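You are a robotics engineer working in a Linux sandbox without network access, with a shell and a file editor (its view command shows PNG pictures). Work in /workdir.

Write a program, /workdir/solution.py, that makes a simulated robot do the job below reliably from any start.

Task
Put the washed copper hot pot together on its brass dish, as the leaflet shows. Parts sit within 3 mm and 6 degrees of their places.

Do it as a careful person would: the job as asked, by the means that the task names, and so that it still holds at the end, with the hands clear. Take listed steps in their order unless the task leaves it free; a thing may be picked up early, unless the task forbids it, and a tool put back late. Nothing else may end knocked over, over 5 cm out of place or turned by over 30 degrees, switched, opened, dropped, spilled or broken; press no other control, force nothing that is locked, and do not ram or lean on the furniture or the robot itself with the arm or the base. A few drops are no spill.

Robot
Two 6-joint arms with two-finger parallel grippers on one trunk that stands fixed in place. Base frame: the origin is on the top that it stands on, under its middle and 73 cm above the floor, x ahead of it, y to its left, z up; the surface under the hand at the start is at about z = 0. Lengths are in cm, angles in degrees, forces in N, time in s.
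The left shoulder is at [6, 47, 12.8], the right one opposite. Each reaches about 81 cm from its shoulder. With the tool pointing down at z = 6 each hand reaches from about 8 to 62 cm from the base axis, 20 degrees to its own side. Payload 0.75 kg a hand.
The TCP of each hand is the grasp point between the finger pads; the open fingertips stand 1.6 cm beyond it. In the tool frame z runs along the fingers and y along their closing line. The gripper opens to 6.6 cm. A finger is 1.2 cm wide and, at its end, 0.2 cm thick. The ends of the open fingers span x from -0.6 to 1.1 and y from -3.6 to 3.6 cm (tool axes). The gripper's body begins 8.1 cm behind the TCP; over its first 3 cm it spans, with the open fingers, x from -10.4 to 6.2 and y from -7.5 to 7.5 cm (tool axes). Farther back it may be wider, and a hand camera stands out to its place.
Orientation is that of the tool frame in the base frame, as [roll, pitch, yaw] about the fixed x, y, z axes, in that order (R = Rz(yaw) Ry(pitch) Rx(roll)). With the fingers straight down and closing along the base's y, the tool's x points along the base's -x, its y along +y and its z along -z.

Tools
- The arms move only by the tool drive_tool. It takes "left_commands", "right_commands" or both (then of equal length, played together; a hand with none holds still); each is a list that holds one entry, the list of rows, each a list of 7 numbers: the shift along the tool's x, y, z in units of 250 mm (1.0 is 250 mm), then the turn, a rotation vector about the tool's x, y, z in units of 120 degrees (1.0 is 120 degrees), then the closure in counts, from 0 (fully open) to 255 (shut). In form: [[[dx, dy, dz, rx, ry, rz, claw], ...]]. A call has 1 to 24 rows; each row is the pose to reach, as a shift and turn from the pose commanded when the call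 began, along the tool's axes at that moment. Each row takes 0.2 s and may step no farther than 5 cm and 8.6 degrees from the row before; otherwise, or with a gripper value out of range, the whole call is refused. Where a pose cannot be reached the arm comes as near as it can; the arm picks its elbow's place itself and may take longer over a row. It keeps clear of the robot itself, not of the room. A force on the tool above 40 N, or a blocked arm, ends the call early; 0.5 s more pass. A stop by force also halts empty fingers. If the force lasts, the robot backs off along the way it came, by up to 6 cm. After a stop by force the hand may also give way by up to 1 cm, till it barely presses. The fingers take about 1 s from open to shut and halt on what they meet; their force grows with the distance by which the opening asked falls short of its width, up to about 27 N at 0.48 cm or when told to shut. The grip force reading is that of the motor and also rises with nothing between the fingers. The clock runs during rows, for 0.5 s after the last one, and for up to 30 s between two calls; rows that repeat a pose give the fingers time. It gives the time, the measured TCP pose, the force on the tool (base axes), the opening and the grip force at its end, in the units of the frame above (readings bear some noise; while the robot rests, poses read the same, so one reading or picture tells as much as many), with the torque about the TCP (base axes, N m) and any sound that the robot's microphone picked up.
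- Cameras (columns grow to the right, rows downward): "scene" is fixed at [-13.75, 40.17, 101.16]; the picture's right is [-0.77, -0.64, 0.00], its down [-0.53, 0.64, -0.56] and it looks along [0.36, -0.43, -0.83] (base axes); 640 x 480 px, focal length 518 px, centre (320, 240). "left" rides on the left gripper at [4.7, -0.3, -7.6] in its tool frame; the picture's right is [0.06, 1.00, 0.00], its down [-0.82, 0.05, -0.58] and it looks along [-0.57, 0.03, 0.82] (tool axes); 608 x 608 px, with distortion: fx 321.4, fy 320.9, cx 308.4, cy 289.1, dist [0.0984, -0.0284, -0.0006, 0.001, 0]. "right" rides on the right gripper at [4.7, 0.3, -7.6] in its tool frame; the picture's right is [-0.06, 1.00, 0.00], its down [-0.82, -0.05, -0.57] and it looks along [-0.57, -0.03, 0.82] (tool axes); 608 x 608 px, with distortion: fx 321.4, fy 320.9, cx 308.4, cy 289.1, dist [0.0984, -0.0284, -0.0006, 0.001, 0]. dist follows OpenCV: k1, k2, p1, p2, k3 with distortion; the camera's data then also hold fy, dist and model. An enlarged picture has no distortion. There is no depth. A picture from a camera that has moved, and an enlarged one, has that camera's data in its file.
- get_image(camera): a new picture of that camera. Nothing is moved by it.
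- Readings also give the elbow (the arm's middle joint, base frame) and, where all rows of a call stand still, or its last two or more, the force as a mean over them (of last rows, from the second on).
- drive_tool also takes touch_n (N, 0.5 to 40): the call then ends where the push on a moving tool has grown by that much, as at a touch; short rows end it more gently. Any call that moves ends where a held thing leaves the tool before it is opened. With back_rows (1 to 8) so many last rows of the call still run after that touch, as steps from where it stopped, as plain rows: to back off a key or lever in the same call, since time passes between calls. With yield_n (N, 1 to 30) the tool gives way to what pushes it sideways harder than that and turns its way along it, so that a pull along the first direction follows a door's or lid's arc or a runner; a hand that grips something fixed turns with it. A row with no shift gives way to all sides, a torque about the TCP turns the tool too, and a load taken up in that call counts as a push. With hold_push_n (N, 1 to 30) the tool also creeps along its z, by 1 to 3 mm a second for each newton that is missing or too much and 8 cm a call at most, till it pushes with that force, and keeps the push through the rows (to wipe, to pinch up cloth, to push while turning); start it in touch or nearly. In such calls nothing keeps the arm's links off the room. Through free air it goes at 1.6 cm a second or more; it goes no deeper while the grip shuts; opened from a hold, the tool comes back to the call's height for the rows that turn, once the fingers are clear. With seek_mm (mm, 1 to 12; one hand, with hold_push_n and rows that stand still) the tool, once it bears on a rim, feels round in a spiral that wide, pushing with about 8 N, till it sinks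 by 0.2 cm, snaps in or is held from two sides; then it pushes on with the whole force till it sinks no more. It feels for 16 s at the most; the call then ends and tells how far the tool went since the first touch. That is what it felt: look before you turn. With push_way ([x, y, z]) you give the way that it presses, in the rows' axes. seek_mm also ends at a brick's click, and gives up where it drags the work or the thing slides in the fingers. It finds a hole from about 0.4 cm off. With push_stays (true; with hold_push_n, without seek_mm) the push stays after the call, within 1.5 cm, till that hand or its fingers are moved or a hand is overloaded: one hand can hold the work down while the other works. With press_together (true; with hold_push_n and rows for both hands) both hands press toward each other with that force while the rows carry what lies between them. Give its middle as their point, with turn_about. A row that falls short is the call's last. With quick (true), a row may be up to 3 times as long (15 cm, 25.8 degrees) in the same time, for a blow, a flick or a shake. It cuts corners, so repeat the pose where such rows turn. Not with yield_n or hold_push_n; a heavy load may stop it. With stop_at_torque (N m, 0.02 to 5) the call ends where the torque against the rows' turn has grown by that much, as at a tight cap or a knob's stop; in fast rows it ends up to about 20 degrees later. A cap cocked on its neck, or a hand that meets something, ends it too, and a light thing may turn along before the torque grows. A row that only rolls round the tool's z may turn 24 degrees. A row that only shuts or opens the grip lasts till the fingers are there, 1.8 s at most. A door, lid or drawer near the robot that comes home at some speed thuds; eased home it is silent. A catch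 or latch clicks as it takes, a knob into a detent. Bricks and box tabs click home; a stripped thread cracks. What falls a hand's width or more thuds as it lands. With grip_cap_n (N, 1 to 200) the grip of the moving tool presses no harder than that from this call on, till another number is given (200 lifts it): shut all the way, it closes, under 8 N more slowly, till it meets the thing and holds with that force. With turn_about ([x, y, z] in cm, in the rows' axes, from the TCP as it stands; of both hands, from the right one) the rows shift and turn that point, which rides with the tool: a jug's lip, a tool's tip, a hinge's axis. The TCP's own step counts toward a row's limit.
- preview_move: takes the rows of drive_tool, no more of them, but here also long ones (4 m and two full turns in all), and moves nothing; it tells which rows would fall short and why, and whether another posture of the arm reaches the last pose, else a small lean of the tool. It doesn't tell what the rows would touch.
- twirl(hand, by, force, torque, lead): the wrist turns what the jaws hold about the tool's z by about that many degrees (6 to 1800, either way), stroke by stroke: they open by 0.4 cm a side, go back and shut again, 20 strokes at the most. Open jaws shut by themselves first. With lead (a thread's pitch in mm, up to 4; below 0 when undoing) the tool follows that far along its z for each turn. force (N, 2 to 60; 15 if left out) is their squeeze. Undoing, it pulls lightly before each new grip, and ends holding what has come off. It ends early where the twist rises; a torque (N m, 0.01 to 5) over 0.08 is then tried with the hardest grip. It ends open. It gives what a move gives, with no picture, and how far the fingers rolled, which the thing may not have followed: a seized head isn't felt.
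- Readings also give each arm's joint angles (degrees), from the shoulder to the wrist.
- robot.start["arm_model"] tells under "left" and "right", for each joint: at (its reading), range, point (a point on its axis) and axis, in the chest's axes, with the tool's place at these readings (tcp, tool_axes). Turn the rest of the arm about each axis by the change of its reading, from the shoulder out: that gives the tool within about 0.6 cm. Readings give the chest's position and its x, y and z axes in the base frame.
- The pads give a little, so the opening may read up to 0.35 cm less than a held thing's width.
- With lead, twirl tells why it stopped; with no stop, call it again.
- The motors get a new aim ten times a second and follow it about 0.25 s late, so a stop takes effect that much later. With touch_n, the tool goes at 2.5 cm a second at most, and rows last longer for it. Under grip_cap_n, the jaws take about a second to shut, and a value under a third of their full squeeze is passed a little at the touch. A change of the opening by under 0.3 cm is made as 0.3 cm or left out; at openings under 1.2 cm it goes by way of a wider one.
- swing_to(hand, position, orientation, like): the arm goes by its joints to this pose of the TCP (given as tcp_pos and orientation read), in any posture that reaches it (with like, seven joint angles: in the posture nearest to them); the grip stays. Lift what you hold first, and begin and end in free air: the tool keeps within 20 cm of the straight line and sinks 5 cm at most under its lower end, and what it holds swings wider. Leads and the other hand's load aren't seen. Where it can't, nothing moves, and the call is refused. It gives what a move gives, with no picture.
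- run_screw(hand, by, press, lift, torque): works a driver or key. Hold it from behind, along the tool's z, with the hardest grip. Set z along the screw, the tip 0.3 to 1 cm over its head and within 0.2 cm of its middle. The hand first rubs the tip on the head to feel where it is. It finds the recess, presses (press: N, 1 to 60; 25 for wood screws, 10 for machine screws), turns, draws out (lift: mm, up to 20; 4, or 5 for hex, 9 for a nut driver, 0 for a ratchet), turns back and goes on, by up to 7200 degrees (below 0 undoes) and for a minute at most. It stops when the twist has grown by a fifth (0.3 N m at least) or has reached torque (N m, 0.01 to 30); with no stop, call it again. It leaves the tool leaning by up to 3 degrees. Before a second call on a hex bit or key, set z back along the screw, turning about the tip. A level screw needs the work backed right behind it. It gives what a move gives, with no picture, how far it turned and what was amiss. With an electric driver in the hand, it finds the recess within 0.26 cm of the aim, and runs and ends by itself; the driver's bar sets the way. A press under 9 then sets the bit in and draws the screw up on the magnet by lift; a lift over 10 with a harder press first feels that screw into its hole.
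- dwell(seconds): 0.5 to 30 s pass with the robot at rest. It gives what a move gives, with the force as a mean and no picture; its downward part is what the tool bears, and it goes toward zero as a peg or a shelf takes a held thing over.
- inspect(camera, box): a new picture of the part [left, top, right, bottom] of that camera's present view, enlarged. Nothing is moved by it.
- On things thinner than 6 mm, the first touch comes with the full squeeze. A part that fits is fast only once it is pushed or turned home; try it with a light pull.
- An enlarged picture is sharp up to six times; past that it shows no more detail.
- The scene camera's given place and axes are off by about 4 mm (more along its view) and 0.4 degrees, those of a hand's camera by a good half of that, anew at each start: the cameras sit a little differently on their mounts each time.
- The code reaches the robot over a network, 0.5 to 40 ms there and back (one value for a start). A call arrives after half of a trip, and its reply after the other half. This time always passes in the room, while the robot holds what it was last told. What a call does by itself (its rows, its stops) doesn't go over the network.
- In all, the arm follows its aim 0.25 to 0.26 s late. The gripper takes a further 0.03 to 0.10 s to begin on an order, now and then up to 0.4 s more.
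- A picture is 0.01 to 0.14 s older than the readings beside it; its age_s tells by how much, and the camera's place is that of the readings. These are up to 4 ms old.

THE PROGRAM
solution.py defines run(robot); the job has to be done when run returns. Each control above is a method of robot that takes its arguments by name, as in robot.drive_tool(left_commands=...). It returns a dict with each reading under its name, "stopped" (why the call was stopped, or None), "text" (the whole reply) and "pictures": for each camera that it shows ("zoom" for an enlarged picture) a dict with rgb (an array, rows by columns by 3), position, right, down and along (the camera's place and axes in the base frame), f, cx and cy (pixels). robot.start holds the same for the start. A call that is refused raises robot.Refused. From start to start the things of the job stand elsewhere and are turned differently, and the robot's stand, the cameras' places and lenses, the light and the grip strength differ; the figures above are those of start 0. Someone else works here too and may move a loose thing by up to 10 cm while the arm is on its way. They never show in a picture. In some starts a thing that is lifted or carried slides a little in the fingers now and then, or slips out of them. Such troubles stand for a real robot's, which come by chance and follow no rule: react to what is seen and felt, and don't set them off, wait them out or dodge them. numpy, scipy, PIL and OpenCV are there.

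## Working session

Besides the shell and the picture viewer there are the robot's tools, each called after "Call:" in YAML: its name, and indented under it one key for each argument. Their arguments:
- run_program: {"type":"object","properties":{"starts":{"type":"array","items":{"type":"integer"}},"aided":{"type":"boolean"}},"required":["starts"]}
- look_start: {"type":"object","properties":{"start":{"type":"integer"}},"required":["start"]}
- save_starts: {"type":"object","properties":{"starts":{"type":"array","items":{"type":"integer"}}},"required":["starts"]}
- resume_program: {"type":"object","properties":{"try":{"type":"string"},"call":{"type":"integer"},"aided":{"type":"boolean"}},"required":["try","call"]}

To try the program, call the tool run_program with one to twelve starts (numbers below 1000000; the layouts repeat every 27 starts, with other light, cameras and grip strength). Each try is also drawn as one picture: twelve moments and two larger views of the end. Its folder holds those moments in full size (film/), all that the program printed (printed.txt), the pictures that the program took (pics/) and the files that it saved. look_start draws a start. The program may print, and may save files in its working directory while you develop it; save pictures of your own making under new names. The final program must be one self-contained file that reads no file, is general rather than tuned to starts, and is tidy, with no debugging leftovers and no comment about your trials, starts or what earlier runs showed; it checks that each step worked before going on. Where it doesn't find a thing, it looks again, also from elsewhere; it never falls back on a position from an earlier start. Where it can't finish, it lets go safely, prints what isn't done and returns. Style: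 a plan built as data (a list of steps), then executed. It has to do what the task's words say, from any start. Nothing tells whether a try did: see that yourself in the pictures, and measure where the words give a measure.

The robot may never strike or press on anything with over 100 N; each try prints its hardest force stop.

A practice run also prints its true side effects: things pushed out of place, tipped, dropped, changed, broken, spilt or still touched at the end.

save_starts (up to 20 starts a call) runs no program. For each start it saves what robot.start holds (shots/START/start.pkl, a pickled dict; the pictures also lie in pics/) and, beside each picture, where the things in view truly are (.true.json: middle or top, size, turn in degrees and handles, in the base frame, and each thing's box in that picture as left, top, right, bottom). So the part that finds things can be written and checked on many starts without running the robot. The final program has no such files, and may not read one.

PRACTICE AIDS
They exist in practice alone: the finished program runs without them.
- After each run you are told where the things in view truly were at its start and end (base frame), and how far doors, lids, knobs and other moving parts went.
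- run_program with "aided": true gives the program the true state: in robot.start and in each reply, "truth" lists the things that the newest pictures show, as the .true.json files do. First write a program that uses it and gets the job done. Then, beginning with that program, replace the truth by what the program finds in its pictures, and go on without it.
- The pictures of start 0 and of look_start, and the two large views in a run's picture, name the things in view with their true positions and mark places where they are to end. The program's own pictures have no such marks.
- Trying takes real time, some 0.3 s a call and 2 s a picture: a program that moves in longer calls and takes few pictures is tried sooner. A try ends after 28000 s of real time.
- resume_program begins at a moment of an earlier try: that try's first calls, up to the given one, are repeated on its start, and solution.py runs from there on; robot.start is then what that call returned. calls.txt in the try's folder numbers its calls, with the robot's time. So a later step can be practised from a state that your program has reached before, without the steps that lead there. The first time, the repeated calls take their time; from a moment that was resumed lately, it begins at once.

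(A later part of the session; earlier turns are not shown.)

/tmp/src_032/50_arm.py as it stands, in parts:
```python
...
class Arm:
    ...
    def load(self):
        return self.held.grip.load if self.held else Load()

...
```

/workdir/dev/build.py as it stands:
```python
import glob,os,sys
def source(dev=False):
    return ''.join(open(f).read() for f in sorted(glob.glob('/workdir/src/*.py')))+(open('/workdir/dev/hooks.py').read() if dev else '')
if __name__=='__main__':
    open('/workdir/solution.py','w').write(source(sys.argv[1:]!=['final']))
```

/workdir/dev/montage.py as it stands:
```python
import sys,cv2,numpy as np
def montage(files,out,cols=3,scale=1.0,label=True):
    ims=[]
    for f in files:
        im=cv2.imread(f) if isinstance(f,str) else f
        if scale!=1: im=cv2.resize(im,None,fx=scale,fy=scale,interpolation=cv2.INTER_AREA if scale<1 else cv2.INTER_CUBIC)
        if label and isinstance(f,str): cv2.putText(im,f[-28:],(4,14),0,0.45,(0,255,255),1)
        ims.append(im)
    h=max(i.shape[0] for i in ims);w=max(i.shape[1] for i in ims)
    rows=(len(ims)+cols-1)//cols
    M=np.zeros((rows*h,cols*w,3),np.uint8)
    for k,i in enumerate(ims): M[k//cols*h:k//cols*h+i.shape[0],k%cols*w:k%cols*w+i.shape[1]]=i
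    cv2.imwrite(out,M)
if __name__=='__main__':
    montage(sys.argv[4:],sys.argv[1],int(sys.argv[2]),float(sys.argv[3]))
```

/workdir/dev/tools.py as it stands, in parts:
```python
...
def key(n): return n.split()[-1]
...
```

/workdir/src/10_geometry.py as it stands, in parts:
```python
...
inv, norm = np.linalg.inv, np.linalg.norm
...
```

Call:
run_program:
  starts: [289,400,401,402,403,404,405,406,407,408,409,410]

```text
start 289: the program ran to its end; ended at 800 s after 390 calls; force stops 0; side effects: none; picture: runs/033_start289/film.png
truly, at the start (base frame, cm): brass dish middle [29.1, 12.4, 1.7], turned 2.0 degrees; ash pan middle [22.8, -4.8, 2.1], turned -99.0 degrees; charcoal grate middle [20.6, -18.7, 1.6], turned -30.0 degrees; copper pedestal middle [47.5, 15.7, 3.8], turned 78.0 degrees; copper pot middle [40.7, -35.4, 5.8], turned -88.0 degrees; half lid middle [46.3, 30.6, 2.3], turned -38.0 degrees; half lid middle [18.3, 33.0, 2.3], turned -24.0 degrees; chimney pipe middle [27.0, -30.0, 4.1], turned -69.0 degrees; damper middle [25.8, -43.4, 2.4], turned 56.0 degrees; white prep board middle [35.5, -1.3, 0.4], turned -90.0 degrees; hot pot leaflet middle [66.9, -2.6, 13.3], turned -89.0 degrees
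truly, at the end (base frame, cm): brass dish middle [29.1, 12.4, 1.7], turned 2.0 degrees; ash pan middle [29.2, 12.3, 2.7], turned -84.0 degrees; copper pedestal middle [29.1, 12.3, 4.4], turned 60.0 degrees; copper pot middle [29.2, 12.3, 11.6], turned 12.0 degrees; half lid middle [30.1, 8.0, 13.3], turned -168.0 degrees; half lid middle [28.2, 16.5, 13.3], turned 13.0 degrees; chimney pipe middle [29.2, 12.2, 17.7], turned -132.0 degrees; damper middle [29.2, 12.3, 21.8], turned -141.0 degrees
The hot pot stands assembled on its dish.
calls 390 pics 143 wall 685 cpu 57 clock 800.4

start 400: the program ran to its end; ended at 902 s after 445 calls; force stops 0; side effects: none; picture: runs/033_start400/film.png
truly, at the start (base frame, cm): brass dish middle [39.2, -5.0, 1.7], turned 11.0 degrees; ash pan middle [21.9, -11.5, 2.1], turned -107.0 degrees; charcoal grate middle [19.4, 9.3, 1.6], turned 97.0 degrees; copper pedestal middle [34.2, 11.9, 3.8], turned 112.0 degrees; copper pot middle [41.6, -24.8, 5.8], turned 1.0 degrees; half lid middle [47.1, 31.3, 2.3], turned -21.0 degrees; half lid middle [17.7, 32.2, 2.3], turned -135.0 degrees; chimney pipe middle [21.4, -44.4, 4.1], turned 84.0 degrees; damper middle [13.3, -29.2, 1.6], turned -112.0 degrees; white prep board middle [35.5, -1.9, 0.4], turned -89.0 degrees; hot pot leaflet middle [65.8, -2.0, 13.3], turned -88.0 degrees
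truly, at the end (base frame, cm): brass dish middle [39.2, -5.0, 1.7], turned 11.0 degrees; copper pedestal middle [39.2, -5.0, 4.4], turned 175.0 degrees; copper pot middle [39.3, -4.9, 11.6], turned -46.0 degrees; half lid middle [42.4, -1.8, 13.3], turned -45.0 degrees; half lid middle [36.2, -8.0, 13.3], turned 135.0 degrees; chimney pipe middle [39.3, -5.1, 17.7], turned -99.0 degrees; damper middle [39.3, -5.1, 21.8], turned 126.0 degrees
Setback: the lid 2 is not where it was.
Setback: the damper is not where it was.
The hot pot stands assembled on its dish.
calls 445 pics 161 wall 753 cpu 65 clock 901.6

start 401: the program ran to its end; ended at 876 s after 424 calls; force stops 0; side effects: none; picture: runs/033_start401/film.png
truly, at the start (base frame, cm): brass dish middle [44.8, 3.6, 1.7], turned -88.0 degrees; ash pan middle [19.2, 29.9, 2.1], turned -62.0 degrees; charcoal grate middle [24.9, 13.4, 1.6], turned 145.0 degrees; copper pedestal middle [30.2, 0.8, 3.8], turned -170.0 degrees; copper pot middle [41.0, -23.5, 5.8], turned 95.0 degrees; half lid middle [48.7, 47.2, 2.3], turned -53.0 degrees; half lid middle [26.1, 45.5, 2.3], turned -1.0 degrees; chimney pipe middle [12.8, -24.3, 3.3], turned 100.0 degrees; damper middle [19.4, -34.6, 2.4], turned -134.0 degrees; white prep board middle [36.0, 6.2, 0.4], turned -90.0 degrees; hot pot leaflet middle [66.3, 9.3, 13.3], turned -90.0 degrees
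truly, at the end (base frame, cm): brass dish middle [44.8, 3.6, 1.7], turned -88.0 degrees; ash pan middle [44.9, 3.6, 2.7], turned -157.0 degrees; copper pedestal middle [44.8, 3.5, 4.4], turned -150.0 degrees; copper pot middle [44.8, 3.5, 11.6], turned 115.0 degrees; half lid middle [48.7, 5.2, 13.3], turned -65.0 degrees; half lid middle [40.8, 1.7, 13.3], turned 115.0 degrees; chimney pipe middle [44.8, 3.4, 17.7], turned -10.0 degrees; damper middle [44.8, 3.4, 21.8], turned -24.0 degrees
Setback: the pipe left the fingers.
The hot pot stands assembled on its dish.
calls 424 pics 147 wall 710 cpu 64 clock 875.7

start 402: the program ran to its end; ended at 768 s after 380 calls; force stops 0; side effects: none; picture: runs/033_start402/film.png
truly, at the start (base frame, cm): brass dish middle [40.0, -7.2, 1.7], turned 100.0 degrees; ash pan middle [9.3, 2.3, 1.3], turned 17.0 degrees; charcoal grate middle [25.2, -39.9, 1.6], turned 105.0 degrees; copper pedestal middle [30.8, 9.8, 3.8], turned 9.0 degrees; copper pot middle [42.9, -31.1, 5.8], turned 84.0 degrees; half lid middle [41.3, 35.2, 2.3], turned 40.0 degrees; half lid middle [18.2, 26.5, 2.3], turned 32.0 degrees; chimney pipe middle [19.6, -46.0, 4.1], turned -114.0 degrees; damper middle [17.9, -10.9, 2.4], turned -102.0 degrees; white prep board middle [33.8, -5.5, 0.4], turned -89.0 degrees; hot pot leaflet middle [65.6, -5.0, 13.3], turned -93.0 degrees
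truly, at the end (base frame, cm): brass dish middle [40.1, -7.1, 1.7], turned 100.0 degrees; ash pan middle [40.2, -7.1, 2.7], turned 39.0 degrees; copper pedestal middle [40.1, -7.1, 4.4], turned -48.0 degrees; copper pot middle [40.0, -7.0, 11.6], turned 109.0 degrees; half lid middle [35.8, -8.5, 13.3], turned 110.0 degrees; half lid middle [44.2, -5.6, 13.3], turned -71.0 degrees; chimney pipe middle [40.0, -7.1, 17.7], turned 145.0 degrees; damper middle [40.0, -7.2, 21.8], turned -52.0 degrees
The hot pot stands assembled on its dish.
calls 380 pics 135 wall 669 cpu 55 clock 768.0

start 403: the program ran to its end; ended at 810 s after 397 calls; force stops 0; side effects: none; picture: runs/033_start403/film.png
truly, at the start (base frame, cm): brass dish middle [32.1, -12.5, 1.7], turned 176.0 degrees; ash pan middle [17.1, -2.8, 1.9], turned 109.0 degrees; charcoal grate middle [8.3, -11.1, 0.8], turned -20.0 degrees; copper pedestal middle [47.8, 0.3, 3.8], turned -160.0 degrees; copper pot middle [40.6, -40.8, 5.8], turned 71.0 degrees; half lid middle [45.2, 30.5, 2.3], turned 44.0 degrees; half lid middle [19.9, 24.5, 2.3], turned 11.0 degrees; chimney pipe middle [19.0, -56.8, 3.8], turned -93.0 degrees; damper middle [16.4, -32.7, 2.0], turned 47.0 degrees; white prep board middle [35.5, -11.0, 0.4], turned -90.0 degrees; hot pot leaflet middle [65.6, -12.6, 13.3], turned -90.0 degrees
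truly, at the end (base frame, cm): brass dish middle [32.1, -12.5, 1.7], turned 176.0 degrees; copper pedestal middle [32.2, -12.5, 4.4], turned 143.0 degrees; copper pot middle [32.2, -12.5, 11.6], turned -148.0 degrees; half lid middle [29.9, -8.7, 13.3], turned 31.0 degrees; half lid middle [34.5, -16.2, 13.3], turned -148.0 degrees; chimney pipe middle [32.2, -12.4, 17.7], turned 13.0 degrees; damper middle [32.2, -12.5, 21.8], turned -101.0 degrees; white prep board middle [35.5, -11.0, 0.4], turned -90.0 degrees
Setback: the pot left the fingers.
The hot pot stands assembled on its dish.
calls 397 pics 142 wall 678 cpu 58 clock 810.1

start 404: the program ran to its end; ended at 807 s after 395 calls; force stops 0; side effects: none; picture: runs/033_start404/film.png
truly, at the start (base frame, cm): brass dish middle [37.7, -9.7, 1.7], turned 56.0 degrees; ash pan middle [8.1, -12.8, 1.3], turned 115.0 degrees; charcoal grate middle [17.1, -10.2, 1.4], turned -54.0 degrees; copper pedestal middle [35.6, 8.3, 3.8], turned -1.0 degrees; copper pot middle [40.0, -36.5, 5.8], turned -90.0 degrees; half lid middle [51.0, 22.4, 2.3], turned -65.0 degrees; half lid middle [27.8, 27.1, 2.3], turned -136.0 degrees; chimney pipe middle [25.5, -37.2, 4.1], turned 5.0 degrees; damper middle [24.4, -27.9, 2.4], turned -134.0 degrees; white prep board middle [35.5, -11.0, 0.4], turned -90.0 degrees; hot pot leaflet middle [66.4, -9.7, 13.3], turned -89.0 degrees
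truly, at the end (base frame, cm): brass dish middle [37.8, -9.6, 1.7], turned 56.0 degrees; ash pan middle [37.8, -9.6, 2.7], turned 72.0 degrees; copper pedestal middle [37.8, -9.6, 4.4], turned -45.0 degrees; copper pot middle [37.9, -9.5, 11.6], turned 1.0 degrees; half lid middle [37.9, -14.0, 13.3], turned -179.0 degrees; half lid middle [37.7, -5.1, 13.3], turned 1.0 degrees; chimney pipe middle [37.9, -9.6, 17.7], turned 20.0 degrees; damper middle [37.9, -9.6, 21.8], turned -43.0 degrees; white prep board middle [35.5, -11.0, 0.4], turned -90.0 degrees
The hot pot stands assembled on its dish.
calls 395 pics 141 wall 670 cpu 54 clock 806.7

start 405: the program ran to its end; ended at 784 s after 399 calls; force stops 0; side effects: none; picture: runs/033_start405/film.png
truly, at the start (base frame, cm): brass dish middle [43.1, -15.2, 1.7], turned -90.0 degrees; ash pan middle [19.3, -2.8, 2.1], turned -56.0 degrees; charcoal grate middle [23.2, -29.6, 1.6], turned -54.0 degrees; copper pedestal middle [39.0, 0.8, 3.8], turned -48.0 degrees; copper pot middle [36.6, -50.9, 5.8], turned 1.0 degrees; half lid middle [49.8, 22.4, 2.3], turned 83.0 degrees; half lid middle [19.3, 22.4, 2.3], turned -163.0 degrees; chimney pipe middle [25.6, -18.6, 4.1], turned 153.0 degrees; damper middle [15.8, -62.5, 1.6], turned 100.0 degrees; white prep board middle [35.5, -14.1, 0.4], turned -89.0 degrees; hot pot leaflet middle [67.1, -29.2, 13.3], turned -89.0 degrees
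truly, at the end (base frame, cm): brass dish middle [43.1, -15.2, 1.7], turned -90.0 degrees; ash pan middle [43.2, -15.1, 2.7], turned -79.0 degrees; charcoal grate middle [43.1, -15.1, 4.1], turned -71.0 degrees; copper pedestal middle [43.2, -15.1, 4.4], turned -65.0 degrees; copper pot middle [43.2, -15.1, 11.6], turned 19.0 degrees; half lid middle [41.8, -11.0, 13.3], turned 19.0 degrees; half lid middle [44.5, -19.3, 13.3], turned -162.0 degrees; chimney pipe middle [43.2, -15.2, 17.7], turned -158.0 degrees; damper middle [43.2, -15.2, 21.8], turned -61.0 degrees; white prep board middle [35.6, -14.1, 0.4], turned -89.0 degrees
The hot pot stands assembled on its dish.
calls 399 pics 153 wall 686 cpu 64 clock 784.5

start 406: the program ran to its end; ended at 755 s after 377 calls; force stops 0; side effects: none; picture: runs/033_start406/film.png
truly, at the start (base frame, cm): brass dish middle [34.9, -0.7, 1.7], turned -91.0 degrees; ash pan middle [21.3, -2.6, 2.1], turned 113.0 degrees; charcoal grate middle [19.3, -12.0, 1.6], turned -179.0 degrees; copper pedestal middle [49.4, 5.7, 3.8], turned -97.0 degrees; copper pot middle [41.1, -24.3, 5.8], turned 76.0 degrees; half lid middle [45.3, 41.4, 2.3], turned 58.0 degrees; half lid middle [20.8, 38.6, 2.3], turned 101.0 degrees; chimney pipe middle [23.7, -36.1, 4.1], turned 112.0 degrees; damper middle [7.7, -27.4, 1.6], turned 122.0 degrees; white prep board middle [34.9, -0.7, 0.4], turned -91.0 degrees; hot pot leaflet middle [66.0, 0.4, 13.3], turned -92.0 degrees
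truly, at the end (base frame, cm): brass dish middle [34.9, -0.7, 1.7], turned -91.0 degrees; ash pan middle [34.9, -0.6, 2.7], turned 114.0 degrees; copper pedestal middle [34.9, -0.6, 4.4], turned -103.0 degrees; copper pot middle [34.8, -0.6, 11.6], turned 97.0 degrees; half lid middle [30.4, -1.1, 13.3], turned 97.0 degrees; half lid middle [39.1, -0.1, 13.3], turned -83.0 degrees; chimney pipe middle [34.8, -0.7, 17.7], turned 28.0 degrees; damper middle [34.7, -0.6, 21.8], turned -21.0 degrees
The hot pot stands assembled on its dish.
calls 377 pics 139 wall 647 cpu 55 clock 755.4

start 407: the program ran to its end; ended at 744 s after 362 calls; force stops 0; side effects: none; picture: runs/033_start407/film.png
truly, at the start (base frame, cm): brass dish middle [43.8, -1.5, 1.7], turned 78.0 degrees; ash pan middle [18.0, 25.6, 2.1], turned 125.0 degrees; charcoal grate middle [24.8, 2.5, 1.6], turned 138.0 degrees; copper pedestal middle [42.8, 18.7, 3.8], turned -107.0 degrees; copper pot middle [42.0, -30.4, 5.8], turned 77.0 degrees; half lid middle [42.0, 35.2, 2.3], turned 40.0 degrees; half lid middle [27.2, 34.2, 2.3], turned -89.0 degrees; chimney pipe middle [19.2, -9.3, 4.1], turned -24.0 degrees; damper middle [16.8, -19.4, 2.1], turned 133.0 degrees; white prep board middle [35.1, -0.1, 0.4], turned -89.0 degrees; hot pot leaflet middle [67.0, -8.0, 13.3], turned -92.0 degrees
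truly, at the end (base frame, cm): brass dish middle [43.8, -1.6, 1.7], turned 78.0 degrees; ash pan middle [43.9, -1.5, 2.7], turned 35.0 degrees; copper pedestal middle [43.9, -1.6, 4.4], turned 168.0 degrees; copper pot middle [43.9, -1.6, 11.6], turned 145.0 degrees; half lid middle [41.4, -5.2, 13.3], turned 146.0 degrees; half lid middle [46.4, 2.0, 13.3], turned -35.0 degrees; chimney pipe middle [43.9, -1.5, 17.7], turned -120.0 degrees; damper middle [43.8, -1.5, 21.8], turned 11.0 degrees
The hot pot stands assembled on its dish.
calls 362 pics 130 wall 626 cpu 53 clock 743.9

start 408: the program ran to its end; ended at 723 s after 358 calls; force stops 0; side effects: none; picture: runs/033_start408/film.png
truly, at the start (base frame, cm): brass dish middle [30.9, -1.8, 1.7], turned 0.0 degrees; ash pan middle [17.2, 8.5, 1.9], turned 18.0 degrees; charcoal grate middle [16.7, -1.9, 1.3], turned -104.0 degrees; copper pedestal middle [36.7, 17.9, 3.8], turned -57.0 degrees; copper pot middle [40.2, -26.2, 5.8], turned -90.0 degrees; half lid middle [36.6, 42.3, 2.3], turned -87.0 degrees; half lid middle [19.7, 33.3, 2.3], turned -122.0 degrees; chimney pipe middle [16.5, -13.9, 3.8], turned -125.0 degrees; damper middle [26.2, -45.5, 2.4], turned -42.0 degrees; white prep board middle [35.6, -0.7, 0.4], turned -90.0 degrees; hot pot leaflet middle [65.7, -1.2, 13.3], turned -92.0 degrees
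truly, at the end (base frame, cm): brass dish middle [30.9, -1.8, 1.7], turned 0.0 degrees; copper pot middle [31.0, -1.7, 11.6], turned -61.0 degrees; half lid middle [27.1, -3.9, 13.3], turned 119.0 degrees; half lid middle [34.8, 0.5, 13.3], turned -61.0 degrees; chimney pipe middle [30.9, -1.7, 17.7], turned 128.0 degrees; damper middle [30.8, -1.8, 21.8], turned -104.0 degrees
The hot pot stands assembled on its dish.
calls 358 pics 131 wall 614 cpu 50 clock 722.6

start 409: the program ran to its end; ended at 86 s after 50 calls; force stops 0; side effects: none; picture: runs/033_start409/film.png
truly, at the start (base frame, cm): brass dish middle [34.7, 7.3, 1.7], turned 0.0 degrees; ash pan middle [18.9, 21.6, 2.1], turned 25.0 degrees; charcoal grate middle [25.0, -12.5, 1.6], turned 134.0 degrees; copper pedestal middle [44.0, 26.7, 3.8], turned 170.0 degrees; copper pot middle [40.7, -24.5, 5.8], turned 99.0 degrees; half lid middle [43.0, 41.9, 2.3], turned 94.0 degrees; half lid middle [28.1, 35.5, 2.3], turned 54.0 degrees; chimney pipe middle [14.9, -12.5, 3.7], turned -68.0 degrees; damper middle [24.5, -32.0, 2.4], turned -142.0 degrees; white prep board middle [35.2, 9.8, 0.4], turned -92.0 degrees; hot pot leaflet middle [67.5, 13.4, 13.3], turned -91.0 degrees
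truly, at the end (base frame, cm): brass dish middle [34.7, 7.3, 1.7], turned 0.0 degrees; ash pan middle [18.9, 21.6, 2.1], turned 25.0 degrees; charcoal grate middle [25.0, -12.5, 1.6], turned 134.0 degrees; copper pedestal middle [44.0, 26.7, 3.8], turned 170.0 degrees; copper pot middle [40.7, -24.5, 5.8], turned 99.0 degrees; half lid middle [43.0, 41.9, 2.3], turned 94.0 degrees; half lid middle [28.1, 35.5, 2.3], turned 54.0 degrees; chimney pipe middle [14.9, -12.5, 3.7], turned -68.0 degrees; damper middle [24.5, -32.0, 2.4], turned -142.0 degrees
Setback: no arm can move the pan from where it lies.
Setback: no arm can move the pan from where it lies.
Setback: no arm can move the pan from where it lies.
Setback: no arm can move the pan from where it lies.
Setback: no arm can move the pan from where it lies.
Setback: no arm can move the pan from where it lies.
Setback: no arm can move the pan from where it lies.
Not done: the pan is not on the dish.
Not done: the grate is not on the pan.
Not done: the pedestal is not on the dish.
Not done: the pot is not on the pedestal.
Not done: the lid 1 is not on the pot.
Not done: the lid 2 is not on the pot.
Not done: the pipe is not on the pot.
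Not done: the damper is not on the pipe.
calls 50 pics 34 wall 167 cpu 33 clock 79.5

start 410: the program ran to its end; ended at 762 s after 379 calls; force stops 0; side effects: none; picture: runs/033_start410/film.png
truly, at the start (base frame, cm): brass dish middle [35.5, 9.1, 1.7], turned -118.0 degrees; ash pan middle [11.6, 13.6, 1.3], turned -5.0 degrees; charcoal grate middle [15.0, -29.9, 1.2], turned 85.0 degrees; copper pedestal middle [29.8, 28.7, 3.8], turned 11.0 degrees; copper pot middle [38.9, -16.8, 5.8], turned -90.0 degrees; half lid middle [47.9, 46.9, 2.3], turned 174.0 degrees; half lid middle [23.1, 50.9, 2.3], turned 79.0 degrees; chimney pipe middle [24.5, -29.3, 4.1], turned -179.0 degrees; damper middle [20.2, -13.6, 2.4], turned -92.0 degrees; white prep board middle [34.5, 8.8, 0.4], turned -90.0 degrees; hot pot leaflet middle [65.0, 8.5, 13.3], turned -88.0 degrees
truly, at the end (base frame, cm): brass dish middle [35.5, 9.0, 1.7], turned -118.0 degrees; ash pan middle [35.6, 9.0, 2.7], turned 10.0 degrees; copper pedestal middle [35.6, 9.0, 4.4], turned -9.0 degrees; copper pot middle [35.7, 8.9, 11.6], turned -139.0 degrees; half lid middle [38.5, 5.6, 13.3], turned -139.0 degrees; half lid middle [32.7, 12.2, 13.3], turned 41.0 degrees; chimney pipe middle [35.5, 8.9, 17.7], turned -92.0 degrees; damper middle [35.5, 8.8, 21.8], turned -65.0 degrees
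Setback: the grate is not where it was.
The hot pot stands assembled on its dish.
calls 379 pics 139 wall 662 cpu 58 clock 761.6
```

```bash
cd /workdir && cut -c1-230 runs/033_start409/log.txt | grep -v "fit s" | head -70; ls runs/033_start409/v
```

```text
[0]    fit l fingers OK  0.90/120/1.0 step [-0.03  0.06 -0.22] [ 0.3  0.  -0.1] chi 1.6 sd 0.20
[0]    fit r fingers OK  0.92/120/1.0 step [-0.03  0.21 -0.02] [ 0.1  0.  -0.1] chi 1.1 sd 0.20
[0] SURVEY
[0]   route left 19 to [27.   46.98 25.79] zmax 25.8 q [  0. -17. 100.  -0.  97.  -0.]
[1]   route right 15 to [ 27.   -47.02  25.79] zmax 29.2 q [ -0. -17. 100.  -0.  97.   0.]
[6]    match dish 0.6 False [(0.69, [35.0, 8.0, 1.0])]
[6]    match dish 0.6 False [(0.7, [34.0, 9.0, 1.0])]
[6]    match dish 0.6 False [(0.68, [35.0, 8.0, 1.0])]
[6]    match lid 0.6 False [(0.77, [31.0, 34.0, 1.0]), (0.76, [31.0, 34.0, 1.0]), (0.76, [31.0, 34.0, 1.0])]
[6]    match lid 0.6 False [(0.76, [32.0, 34.0, 1.0]), (0.78, [48.0, 43.0, 0.0]), (0.77, [47.0, 43.0, 1.0]), (0.77, [32.0, 34.0, 1.0])]
[6]  ADOPT lid 1 scene [43.3  42.46  1.84] tilt 1
[6]  ADOPT lid 2 scene [28.32 35.94  1.96] tilt 1
[6]  ADOPT dish scene [34.51  8.88  1.74] tilt 0
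[6]    match damper 0.6 False [(0.6, [24.0, -29.0, 1.0])]
[6]    match damper 0.6 False [(0.6, [24.0, -30.0, 1.0]), (0.41, [34.0, 9.0, 1.0]), (0.42, [35.0, 10.0, 1.0])]
[6]    match damper 0.6 False [(0.59, [24.0, -30.0, 1.0]), (0.41, [35.0, 9.0, 1.0])]
[6]    match damper 0.6 False [(0.44, [34.0, 9.0, 1.0]), (0.41, [35.0, 10.0, 1.0])]
[6]    match grate 0.6 False [(0.37, [-3.0, -42.0, 1.0])]
[6]    match pan 0.6 False [(0.4, [3.0, -4.0, 1.0]), (0.39, [3.0, -0.0, 1.0])]
[6]    match pan 0.6 False [(0.59, [2.0, 1.0, 2.0]), (0.58, [3.0, -0.0, 1.0]), (0.52, [3.0, -4.0, 1.0])]
[6]    match pedestal 0.6 False [(0.66, [44.0, 28.0, 0.0]), (0.64, [44.0, 28.0, 1.0])]
[6]    match pedestal 0.6 False [(0.66, [44.0, 28.0, 1.0])]
[6]    match pipe 0.6 False [(0.62, [44.0, -28.0, 1.0]), (0.55, [44.0, -27.0, 1.0])]
[6]    match pipe 0.6 False [(0.61, [44.0, -29.0, 1.0])]
[6]  ADOPT pedestal scene [44.52 27.29  3.24] tilt 1
[6]  ADOPT pipe scene [ 43.32 -27.79   4.37] tilt 2
[6]  ADOPT damper scene [ 24.37 -29.73   2.26] tilt 3
[6]  ADOPT pan scene [2.04 0.86 2.96] tilt 13
[6]  overlook left [34.53  8.91  0.8 ] lost ['grate', 'pot']
[6]   route left 16 to [27.2  18.65 23.29] zmax 25.6 q [-53.  -4.  97.   0.  65.   3.]
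[7]   grip 6.6 -> 6.59
[8]    fit l dish OK  0.53/963/1.0 step [ 0.47 -1.57  0.32] [-0.8 -1.7 -1.1] chi 1.4 sd 1.78
[8]    fit l pedestal OK  0.60/361/0.5 step [-0.54  0.77  1.02] [ 1.3 -0.   0.7] chi 2.8 sd 0.57
[8]    fit l pipe OK  0.37/186/1.0 step [-0.77  0.7   0.79] [-0.4 -0.4 -0.2] chi 1.8 sd 0.71
[8]    match pot 0.6 False [(0.38, [41.0, -22.0, 1.0])]
[8]  overlook right [34.63  8.43  0.79] lost ['grate', 'pot']
[8]   route left 15 to [27.   46.98 25.79] zmax 25.8 q [ -1. -17. 100.   0.  95.   2.]
[9]   route right 23 to [28.81 -2.47 23.25] zmax 25.9 q [63. 24. 64.  0. 70. -3.]
[11]   grip 6.6 -> 6.59
[12]    fit r dish OK  0.57/964/1.0 step [ 0.74 -2.23 -0.42] [-1.9 -0.7 -1.1] chi 1.4 sd 1.83
[12]    fit r lid 2 OK  0.47/187/0.8 step [-0.45 -0.04  0.05] [0.5 0.  1. ] chi 0.9 sd 0.56
[12]    fit r lid 1 OK  0.61/132/0.7 step [-0.46  0.25  0.1 ] [0.5 0.2 0.8] chi 1.8 sd 0.44
[12]    fit r pedestal OK  0.44/345/1.0 step [ 0.21  0.06 -0.35] [-0.3  0.1 -0.3] chi 1.6 sd 0.21
[12]  overlook left [30. 38.  0.] lost ['grate', 'pot']
[12]   route right 23 to [ 27.   -47.02  25.79] zmax 25.8 q [ -1. -17. 100.  -1.  99.  -2.]
[14]   route left 9 to [18.57 42.25 22.49] zmax 25.4 q [-21. -49. 124.   1.  82.   6.]
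[15]   grip 6.6 -> 6.59
[16]    fit l lid 2 OK  0.67/200/1.0 step [-0.6   0.5  -0.03] [0.4 1.1 1.1] chi 2.4 sd 0.44
[16]    fit l lid 1 OK  0.57/176/0.9 step [-0.06  0.21  0.01] [-0.1 -0.   0.2] chi 1.2 sd 0.19
[16]    fit l dish OK  0.60/161/0.2 step [ 0.21  0.02 -0.22] [ 0.4 -0.2 -1.1] chi 1.5 sd 0.18
[16]    fit l pedestal OK  0.44/366/1.0 step [ 0.1  -0.16 -0.2 ] [ 0.1  0.1 -0.6] chi 1.5 sd 0.16
[16]  overlook right [ 30. -38.   0.] lost ['grate', 'pot']
[16]   route left 9 to [27.   46.98 25.79] zmax 25.8 q [ -1. -17. 100.   1.  97.   1.]
[17]   route right 9 to [ 18.38 -42.18  22.46] zmax 25.6 q [ 20. -49. 123.  -1.  85.  -4.]
[18]   grip 6.6 -> 6.59
[19]    fit r damper OK  0.56/148/1.0 step [ 0.83 -0.48  0.06] [-1.5 -1.1 -0.3] chi 1.6 sd 0.78
[19]    fit r pipe BAD 0.18/245/1.0 step [ 0.03 -0.11 -0.02] [-0.  -0.2  0.1] chi 0.3 sd 0.61
[19]    match pot 0.6 False [(0.57, [41.0, -24.0, 1.0])]
[19]    fit r pot OK  0.62/398/0.8 step [ 0.01  0.01 -0.01] [ 0. -0. -0.] chi 0.0 sd 6.55
[19]    handle yaw -83.46037146449089
[19]  ADOPT pot right [ 40.8  -23.89   5.74] tilt 0
[19]    match grate 0.6 False [(0.58, [25.0, -13.0, 1.0]), (0.81, [25.0, -11.0, 0.0])]
[19]    fit r grate OK  0.81/80/0.7 step [-0.13 -0.25  0.19] [-0.3  0.6  0. ] chi 0.4 sd 6.55
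[19]  ADOPT grate right [ 25.16 -11.58   1.26] tilt 1
[19]  overlook left [22. 10.  0.] lost ['pipe']
[19]   route right 9 to [ 27.   -47.02  25.79] zmax 25.8 q [ -1. -16.  99.  -2.  98.  -1.]
[20]   route left 19 to [17.14 21.18 22.49] zmax 25.5 q [-68. -18. 110.   2.  66.   4.]
[21]   grip 6.6 -> 6.59
[22]    fit l dish OK  0.53/841/0.9 step [ 0.09 -0.25 -0.02] [-0.1  0.2 -0.1] chi 1.1 sd 0.31
[22]    fit l pot OK  0.47/449/1.0 step [ 0.15 -0.13 -0.42] [ 0.6  0.3 -0.2] chi 1.5 sd 0.39
0000_start_l.jpg
0000_start_r.jpg
0006_survey_s.jpg
0008_survey_l.jpg
0012_survey_r.jpg
0016_survey_l.jpg
0019_survey_r.jpg
0022_survey_l.jpg
0025_survey_r.jpg
0030_survey_s.jpg
0034_survey_s.jpg
0038_survey_s.jpg
0042_survey_s.jpg
0046_survey_s.jpg
0050_survey_s.jpg
```

View /workdir/runs/033_start409/film.png

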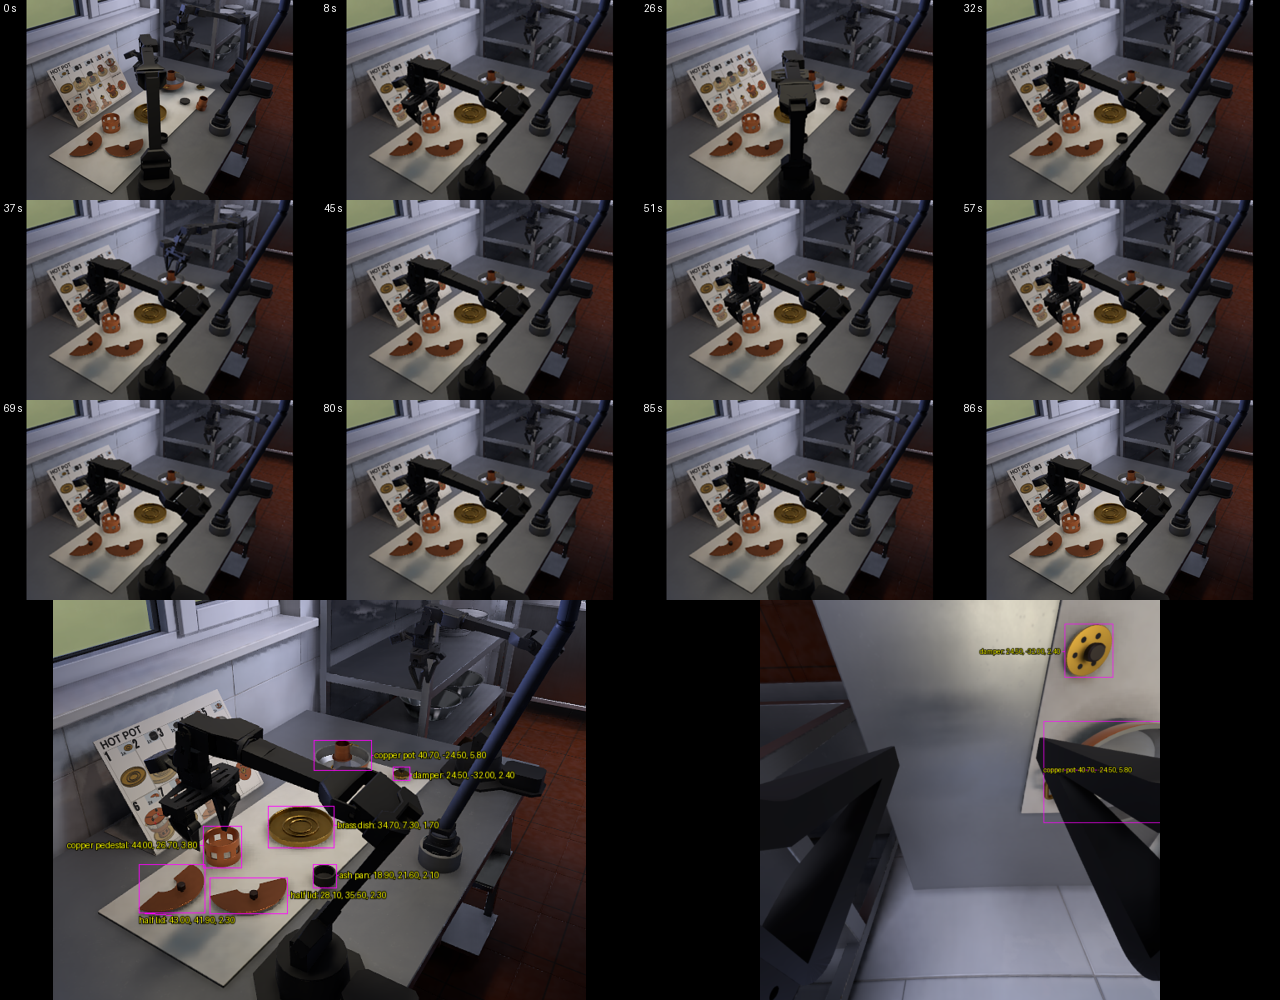

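```bash
cd /workdir && cat dev/tools.py | head -40; cat > dev/adopts.py <<'EOF'
from tools import *
import re,glob
ALL=pickle.load(open('dev/truth.pkl','rb'))
tot=0
for d in sorted(glob.glob('runs/0[23]*_start*')):
    try: lines=open(d+'/log.txt').read().split('\n')
    except: continue
    s=int(d.split('start')[1])%27
    cur={};n=0
    for l in lines:
        if ' PICK ' in l or 'TROUBLE' in l: break
        m=re.match(r'\[(\d+)\]  ADOPT (\w+(?: \d)?) (\w+) \[(.*)\]',l)
        if m: cur[m[2]]=(m[3],np.array(m[4].split(),float))
        n+=' overlook' in l
    if not cur: continue
    tot+=1
    bad=[]
    for k,(cam,p) in cur.items():
        ds=[norm(np.array(t['centre'])[:2]-p[:2]) for t in ALL[s] if key(t['name'])==k.split()[0]]
        if min(ds)>4: bad.append((k,cam,p.round().tolist(),round(min(ds))))
    if bad: print(d,n,bad)
print(tot)
EOF
OMP_NUM_THREADS=1 python3 dev/adopts.py; grep -n "match pan\|ADOPT pan\|fit . pan" runs/033_start409/log.txt | head -20
```

```text
import sys,pickle,json,glob,time; sys.path.insert(0,'/workdir/dev')
import build; open('/workdir/dev/sol.py','w').write(build.source())
from sol import *
from montage import montage
np.set_printoptions(precision=2,suppress=True,linewidth=170)
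def key(n): return n.split()[-1]
def truthpose(t):
    n=key(t['name']);R=about(2,t['yaw']);c=np.array(t['centre'])
    if t['tilt']: R=about(1,-t['tilt'])@R
    return pose(R,c-R@[0,4.4 if n=='lid' else 0,dict(dish=1.8,pan=2.6,grate=1.6,pedestal=6,pot=10,lid=3,pipe=6.6,damper=3.2)[n]/2])
def draw(pic,items,scale=1,img=None,gain=True):
    im=pic.rgb[:,:,::-1].copy() if img is None else img
    if gain: im=(255*(im/255.)**.65).astype(np.uint8)
    im=cv2.resize(im,None,fx=scale,fy=scale,interpolation=cv2.INTER_CUBIC)
    for it in items:
        cam,shape,T=it[:3];sc=it[3] if len(it)>3 else ()
        px,n,m,_=outline(pic,cam,shape,T,sc)
        if not len(px): continue
        st,ex=pic.peaks(px,n,4);w=pull(st,ex,m,np.zeros(6),1.)[0]
        for p,k in zip(px,w): cv2.circle(im,tuple(np.rint(((p+.5)*scale-.5)*8).astype(int)),8,(0,255,0) if k>.3 else (255,0,255),-1,cv2.LINE_AA,3)
    return im
def loadpic(f):
    d=json.load(open(f[:-4]+'.json'));d['rgb']=cv2.imread(f)[:,:,::-1];return Picture(d)
runs/021_start206 6 [('damper', 'right', [46.0, -18.0, 2.0], 32)]
22:[6]    match pan 0.6 False [(0.4, [3.0, -4.0, 1.0]), (0.39, [3.0, -0.0, 1.0])]
23:[6]    match pan 0.6 False [(0.59, [2.0, 1.0, 2.0]), (0.58, [3.0, -0.0, 1.0]), (0.52, [3.0, -4.0, 1.0])]
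34:[6]    fit s pan OK  0.52/157/0.7 step [-0.13  0.16  0.14] [-0.3  2.   0.8] chi 0.4 sd 6.60
35:[6]  ADOPT pan scene [2.04 0.86 2.96] tilt 13
79:[22]    fit l pan BAD 0.10/234/1.0 step [ 0.18 -0.31 -0.3 ] [-0.4 -0.5 -0.2] chi 0.9 sd 0.51
90:[25]    fit r pan BAD 0.21/146/0.6 step [-0.53  1.37  1.  ] [ 0.4 -0.1  0.1] chi 2.4 sd 0.50
110:[30]    fit s pan OK  0.35/259/1.0 step [-0.09  0.31  0.22] [ 0.2 -0.2 -0.1] chi 0.4 sd 0.76
119:[30]    fit s pan OK  0.50/147/0.6 step [-0.09  0.27  0.2 ] [ 0.  0. -0.] chi 0.3 sd 0.76
140:[34]    fit s pan OK  0.35/259/1.0 step [-0.11  0.34  0.24] [ 0.2 -0.4 -0.1] chi 0.5 sd 0.76
149:[34]    fit s pan OK  0.50/146/0.6 step [-0.08  0.25  0.19] [ 0.1  0.  -0. ] chi 0.3 sd 0.76
170:[38]    fit s pan OK  0.35/259/1.0 step [-0.1   0.33  0.24] [ 0.2 -0.3 -0.1] chi 0.4 sd 0.76
179:[38]    fit s pan OK  0.50/146/0.6 step [-0.08  0.24  0.18] [ 0.1  0.  -0. ] chi 0.2 sd 0.76
200:[42]    fit s pan OK  0.35/259/1.0 step [-0.1   0.31  0.22] [ 0.2 -0.1 -0.1] chi 0.4 sd 0.76
209:[42]    fit s pan OK  0.50/146/0.6 step [-0.08  0.25  0.19] [ 0.1  0.  -0. ] chi 0.3 sd 0.76
230:[46]    fit s pan OK  0.35/259/1.0 step [-0.1   0.32  0.23] [ 0.2 -0.2 -0.1] chi 0.4 sd 0.76
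239:[46]    fit s pan OK  0.50/146/0.6 step [-0.08  0.26  0.19] [ 0.1 -0.  -0.1] chi 0.3 sd 0.76
260:[50]    fit s pan OK  0.34/259/1.0 step [-0.12  0.35  0.26] [ 0.1 -0.1 -0. ] chi 0.4 sd 0.76
269:[50]    fit s pan OK  0.50/146/0.6 step [-0.08  0.25  0.18] [ 0.1  0.  -0. ] chi 0.3 sd 0.76Traceback (most recent call last):
  File "/workdir/dev/adopts.py", line 20, in <module>
    if min(ds)>4: bad.append((k,cam,p.round().tolist(),round(min(ds))))
       ~~~^^^^
ValueError: min() iterable argument is empty
```

View /workdir/runs/033_start409/v/0030_survey_s.jpg

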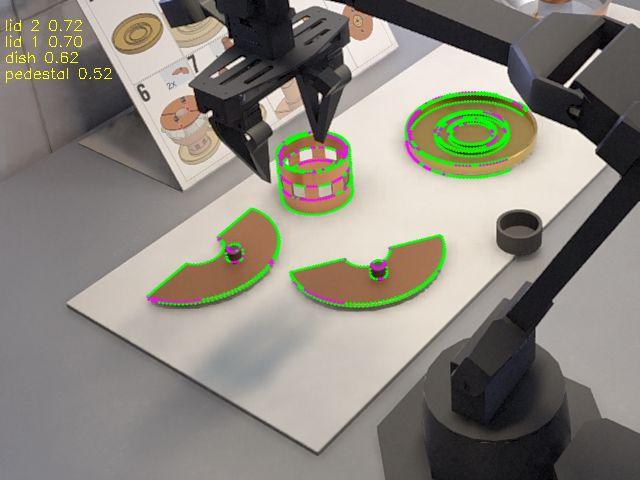

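```bash
cd /workdir && sed -i 's/if min(ds)>4/if ds and min(ds)>4/' dev/adopts.py && OMP_NUM_THREADS=1 python3 dev/adopts.py; cat > dev/handfits.py <<'EOF'
# hand-camera fits of loose things in overlook pictures: distribution of support for share>0.8
import re,glob,collections,numpy as np
S=collections.defaultdict(list)
for d in sorted(glob.glob('runs/0[23]*_start*')):
    if int(d[5:8])<28: continue
    try: lines=open(d+'/log.txt').read().split('\n')
    except: continue
    seen=collections.Counter(); first=True
    for l in lines:
        if ' PICK ' in l: break
        m=re.match(r'\[(\d+)\]    fit ([lr]) (\w+)( \d)? (OK |BAD) ([\d.]+)/(\d+)/([\d.]+)',l)
        if m and m[3]!='fingers':
            if float(m[8])>=.8: S[m[3]].append((float(m[6]),d[5:],m[1]))
            if m[5]=='OK ': seen[m[3]+(m[4] or '')]+=1
    S['unconfirmed'].append((9-len(seen),d[5:],''))
for k,v in S.items():
    v.sort(); print(k,len(v),np.percentile([x[0] for x in v],[5,25,50,75,95]),v[:5] if k!='unconfirmed' else '')
EOF
python3 dev/handfits.py
```

```text
runs/021_start206 6 [('damper', 'right', [46.0, -18.0, 2.0], 32)]
runs/026_start233 8 [('damper', 'right', [44.0, -17.0, 2.0], 32)]
runs/033_start409 6 [('pan', 'scene', [2.0, 1.0, 3.0], 27)]
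84
dish 98 [0.4585 0.5    0.53   0.56   0.62  ] [(0.42, '031_start307', '20'), (0.43, '031_start304', '8'), (0.44, '028_start255', '20'), (0.44, '031_start307', '14'), (0.45, '032_start307', '20')]
lid 78 [0.38  0.43  0.525 0.6   0.66 ] [(0.35, '031_start320', '17'), (0.37, '033_start401', '23'), (0.38, '031_start320', '17'), (0.38, '033_start401', '35'), (0.38, '033_start404', '16')]
pedestal 53 [0.43  0.45  0.48  0.51  0.594] [(0.41, '028_start250', '12'), (0.41, '033_start401', '35'), (0.43, '031_start304', '16'), (0.43, '031_start307', '8'), (0.43, '031_start309', '25')]
damper 29 [0.328 0.42  0.56  0.65  0.71 ] [(0.31, '031_start309', '34'), (0.32, '028_start255', '26'), (0.34, '033_start409', '22'), (0.35, '033_start408', '14'), (0.38, '032_start350', '22')]
pot 53 [0.39  0.44  0.51  0.62  0.712] [(0.38, '031_start307', '14'), (0.38, '032_start307', '14'), (0.39, '031_start307', '26'), (0.39, '032_start307', '26'), (0.4, '032_start350', '22')]
pipe 35 [0.357 0.495 0.59  0.62  0.66 ] [(0.18, '033_start409', '19'), (0.35, '031_start307', '26'), (0.36, '032_start307', '26'), (0.37, '033_start409', '8'), (0.46, '028_start255', '14')]
grate 38 [0.48   0.5325 0.6    0.7975 0.86  ] [(0.47, '033_start401', '23'), (0.48, '031_start307', '26'), (0.48, '032_start307', '26'), (0.48, '032_start342', '9'), (0.49, '032_start334', '37')]
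pan 46 [0.48   0.6    0.635  0.6875 0.7575] [(0.1, '033_start409', '22'), (0.47, '031_start307', '26'), (0.47, '032_start307', '26'), (0.51, '028_start255', '26'), (0.51, '033_start401', '35')]
unconfirmed 36 [0. 0. 2. 2. 4.] 
```

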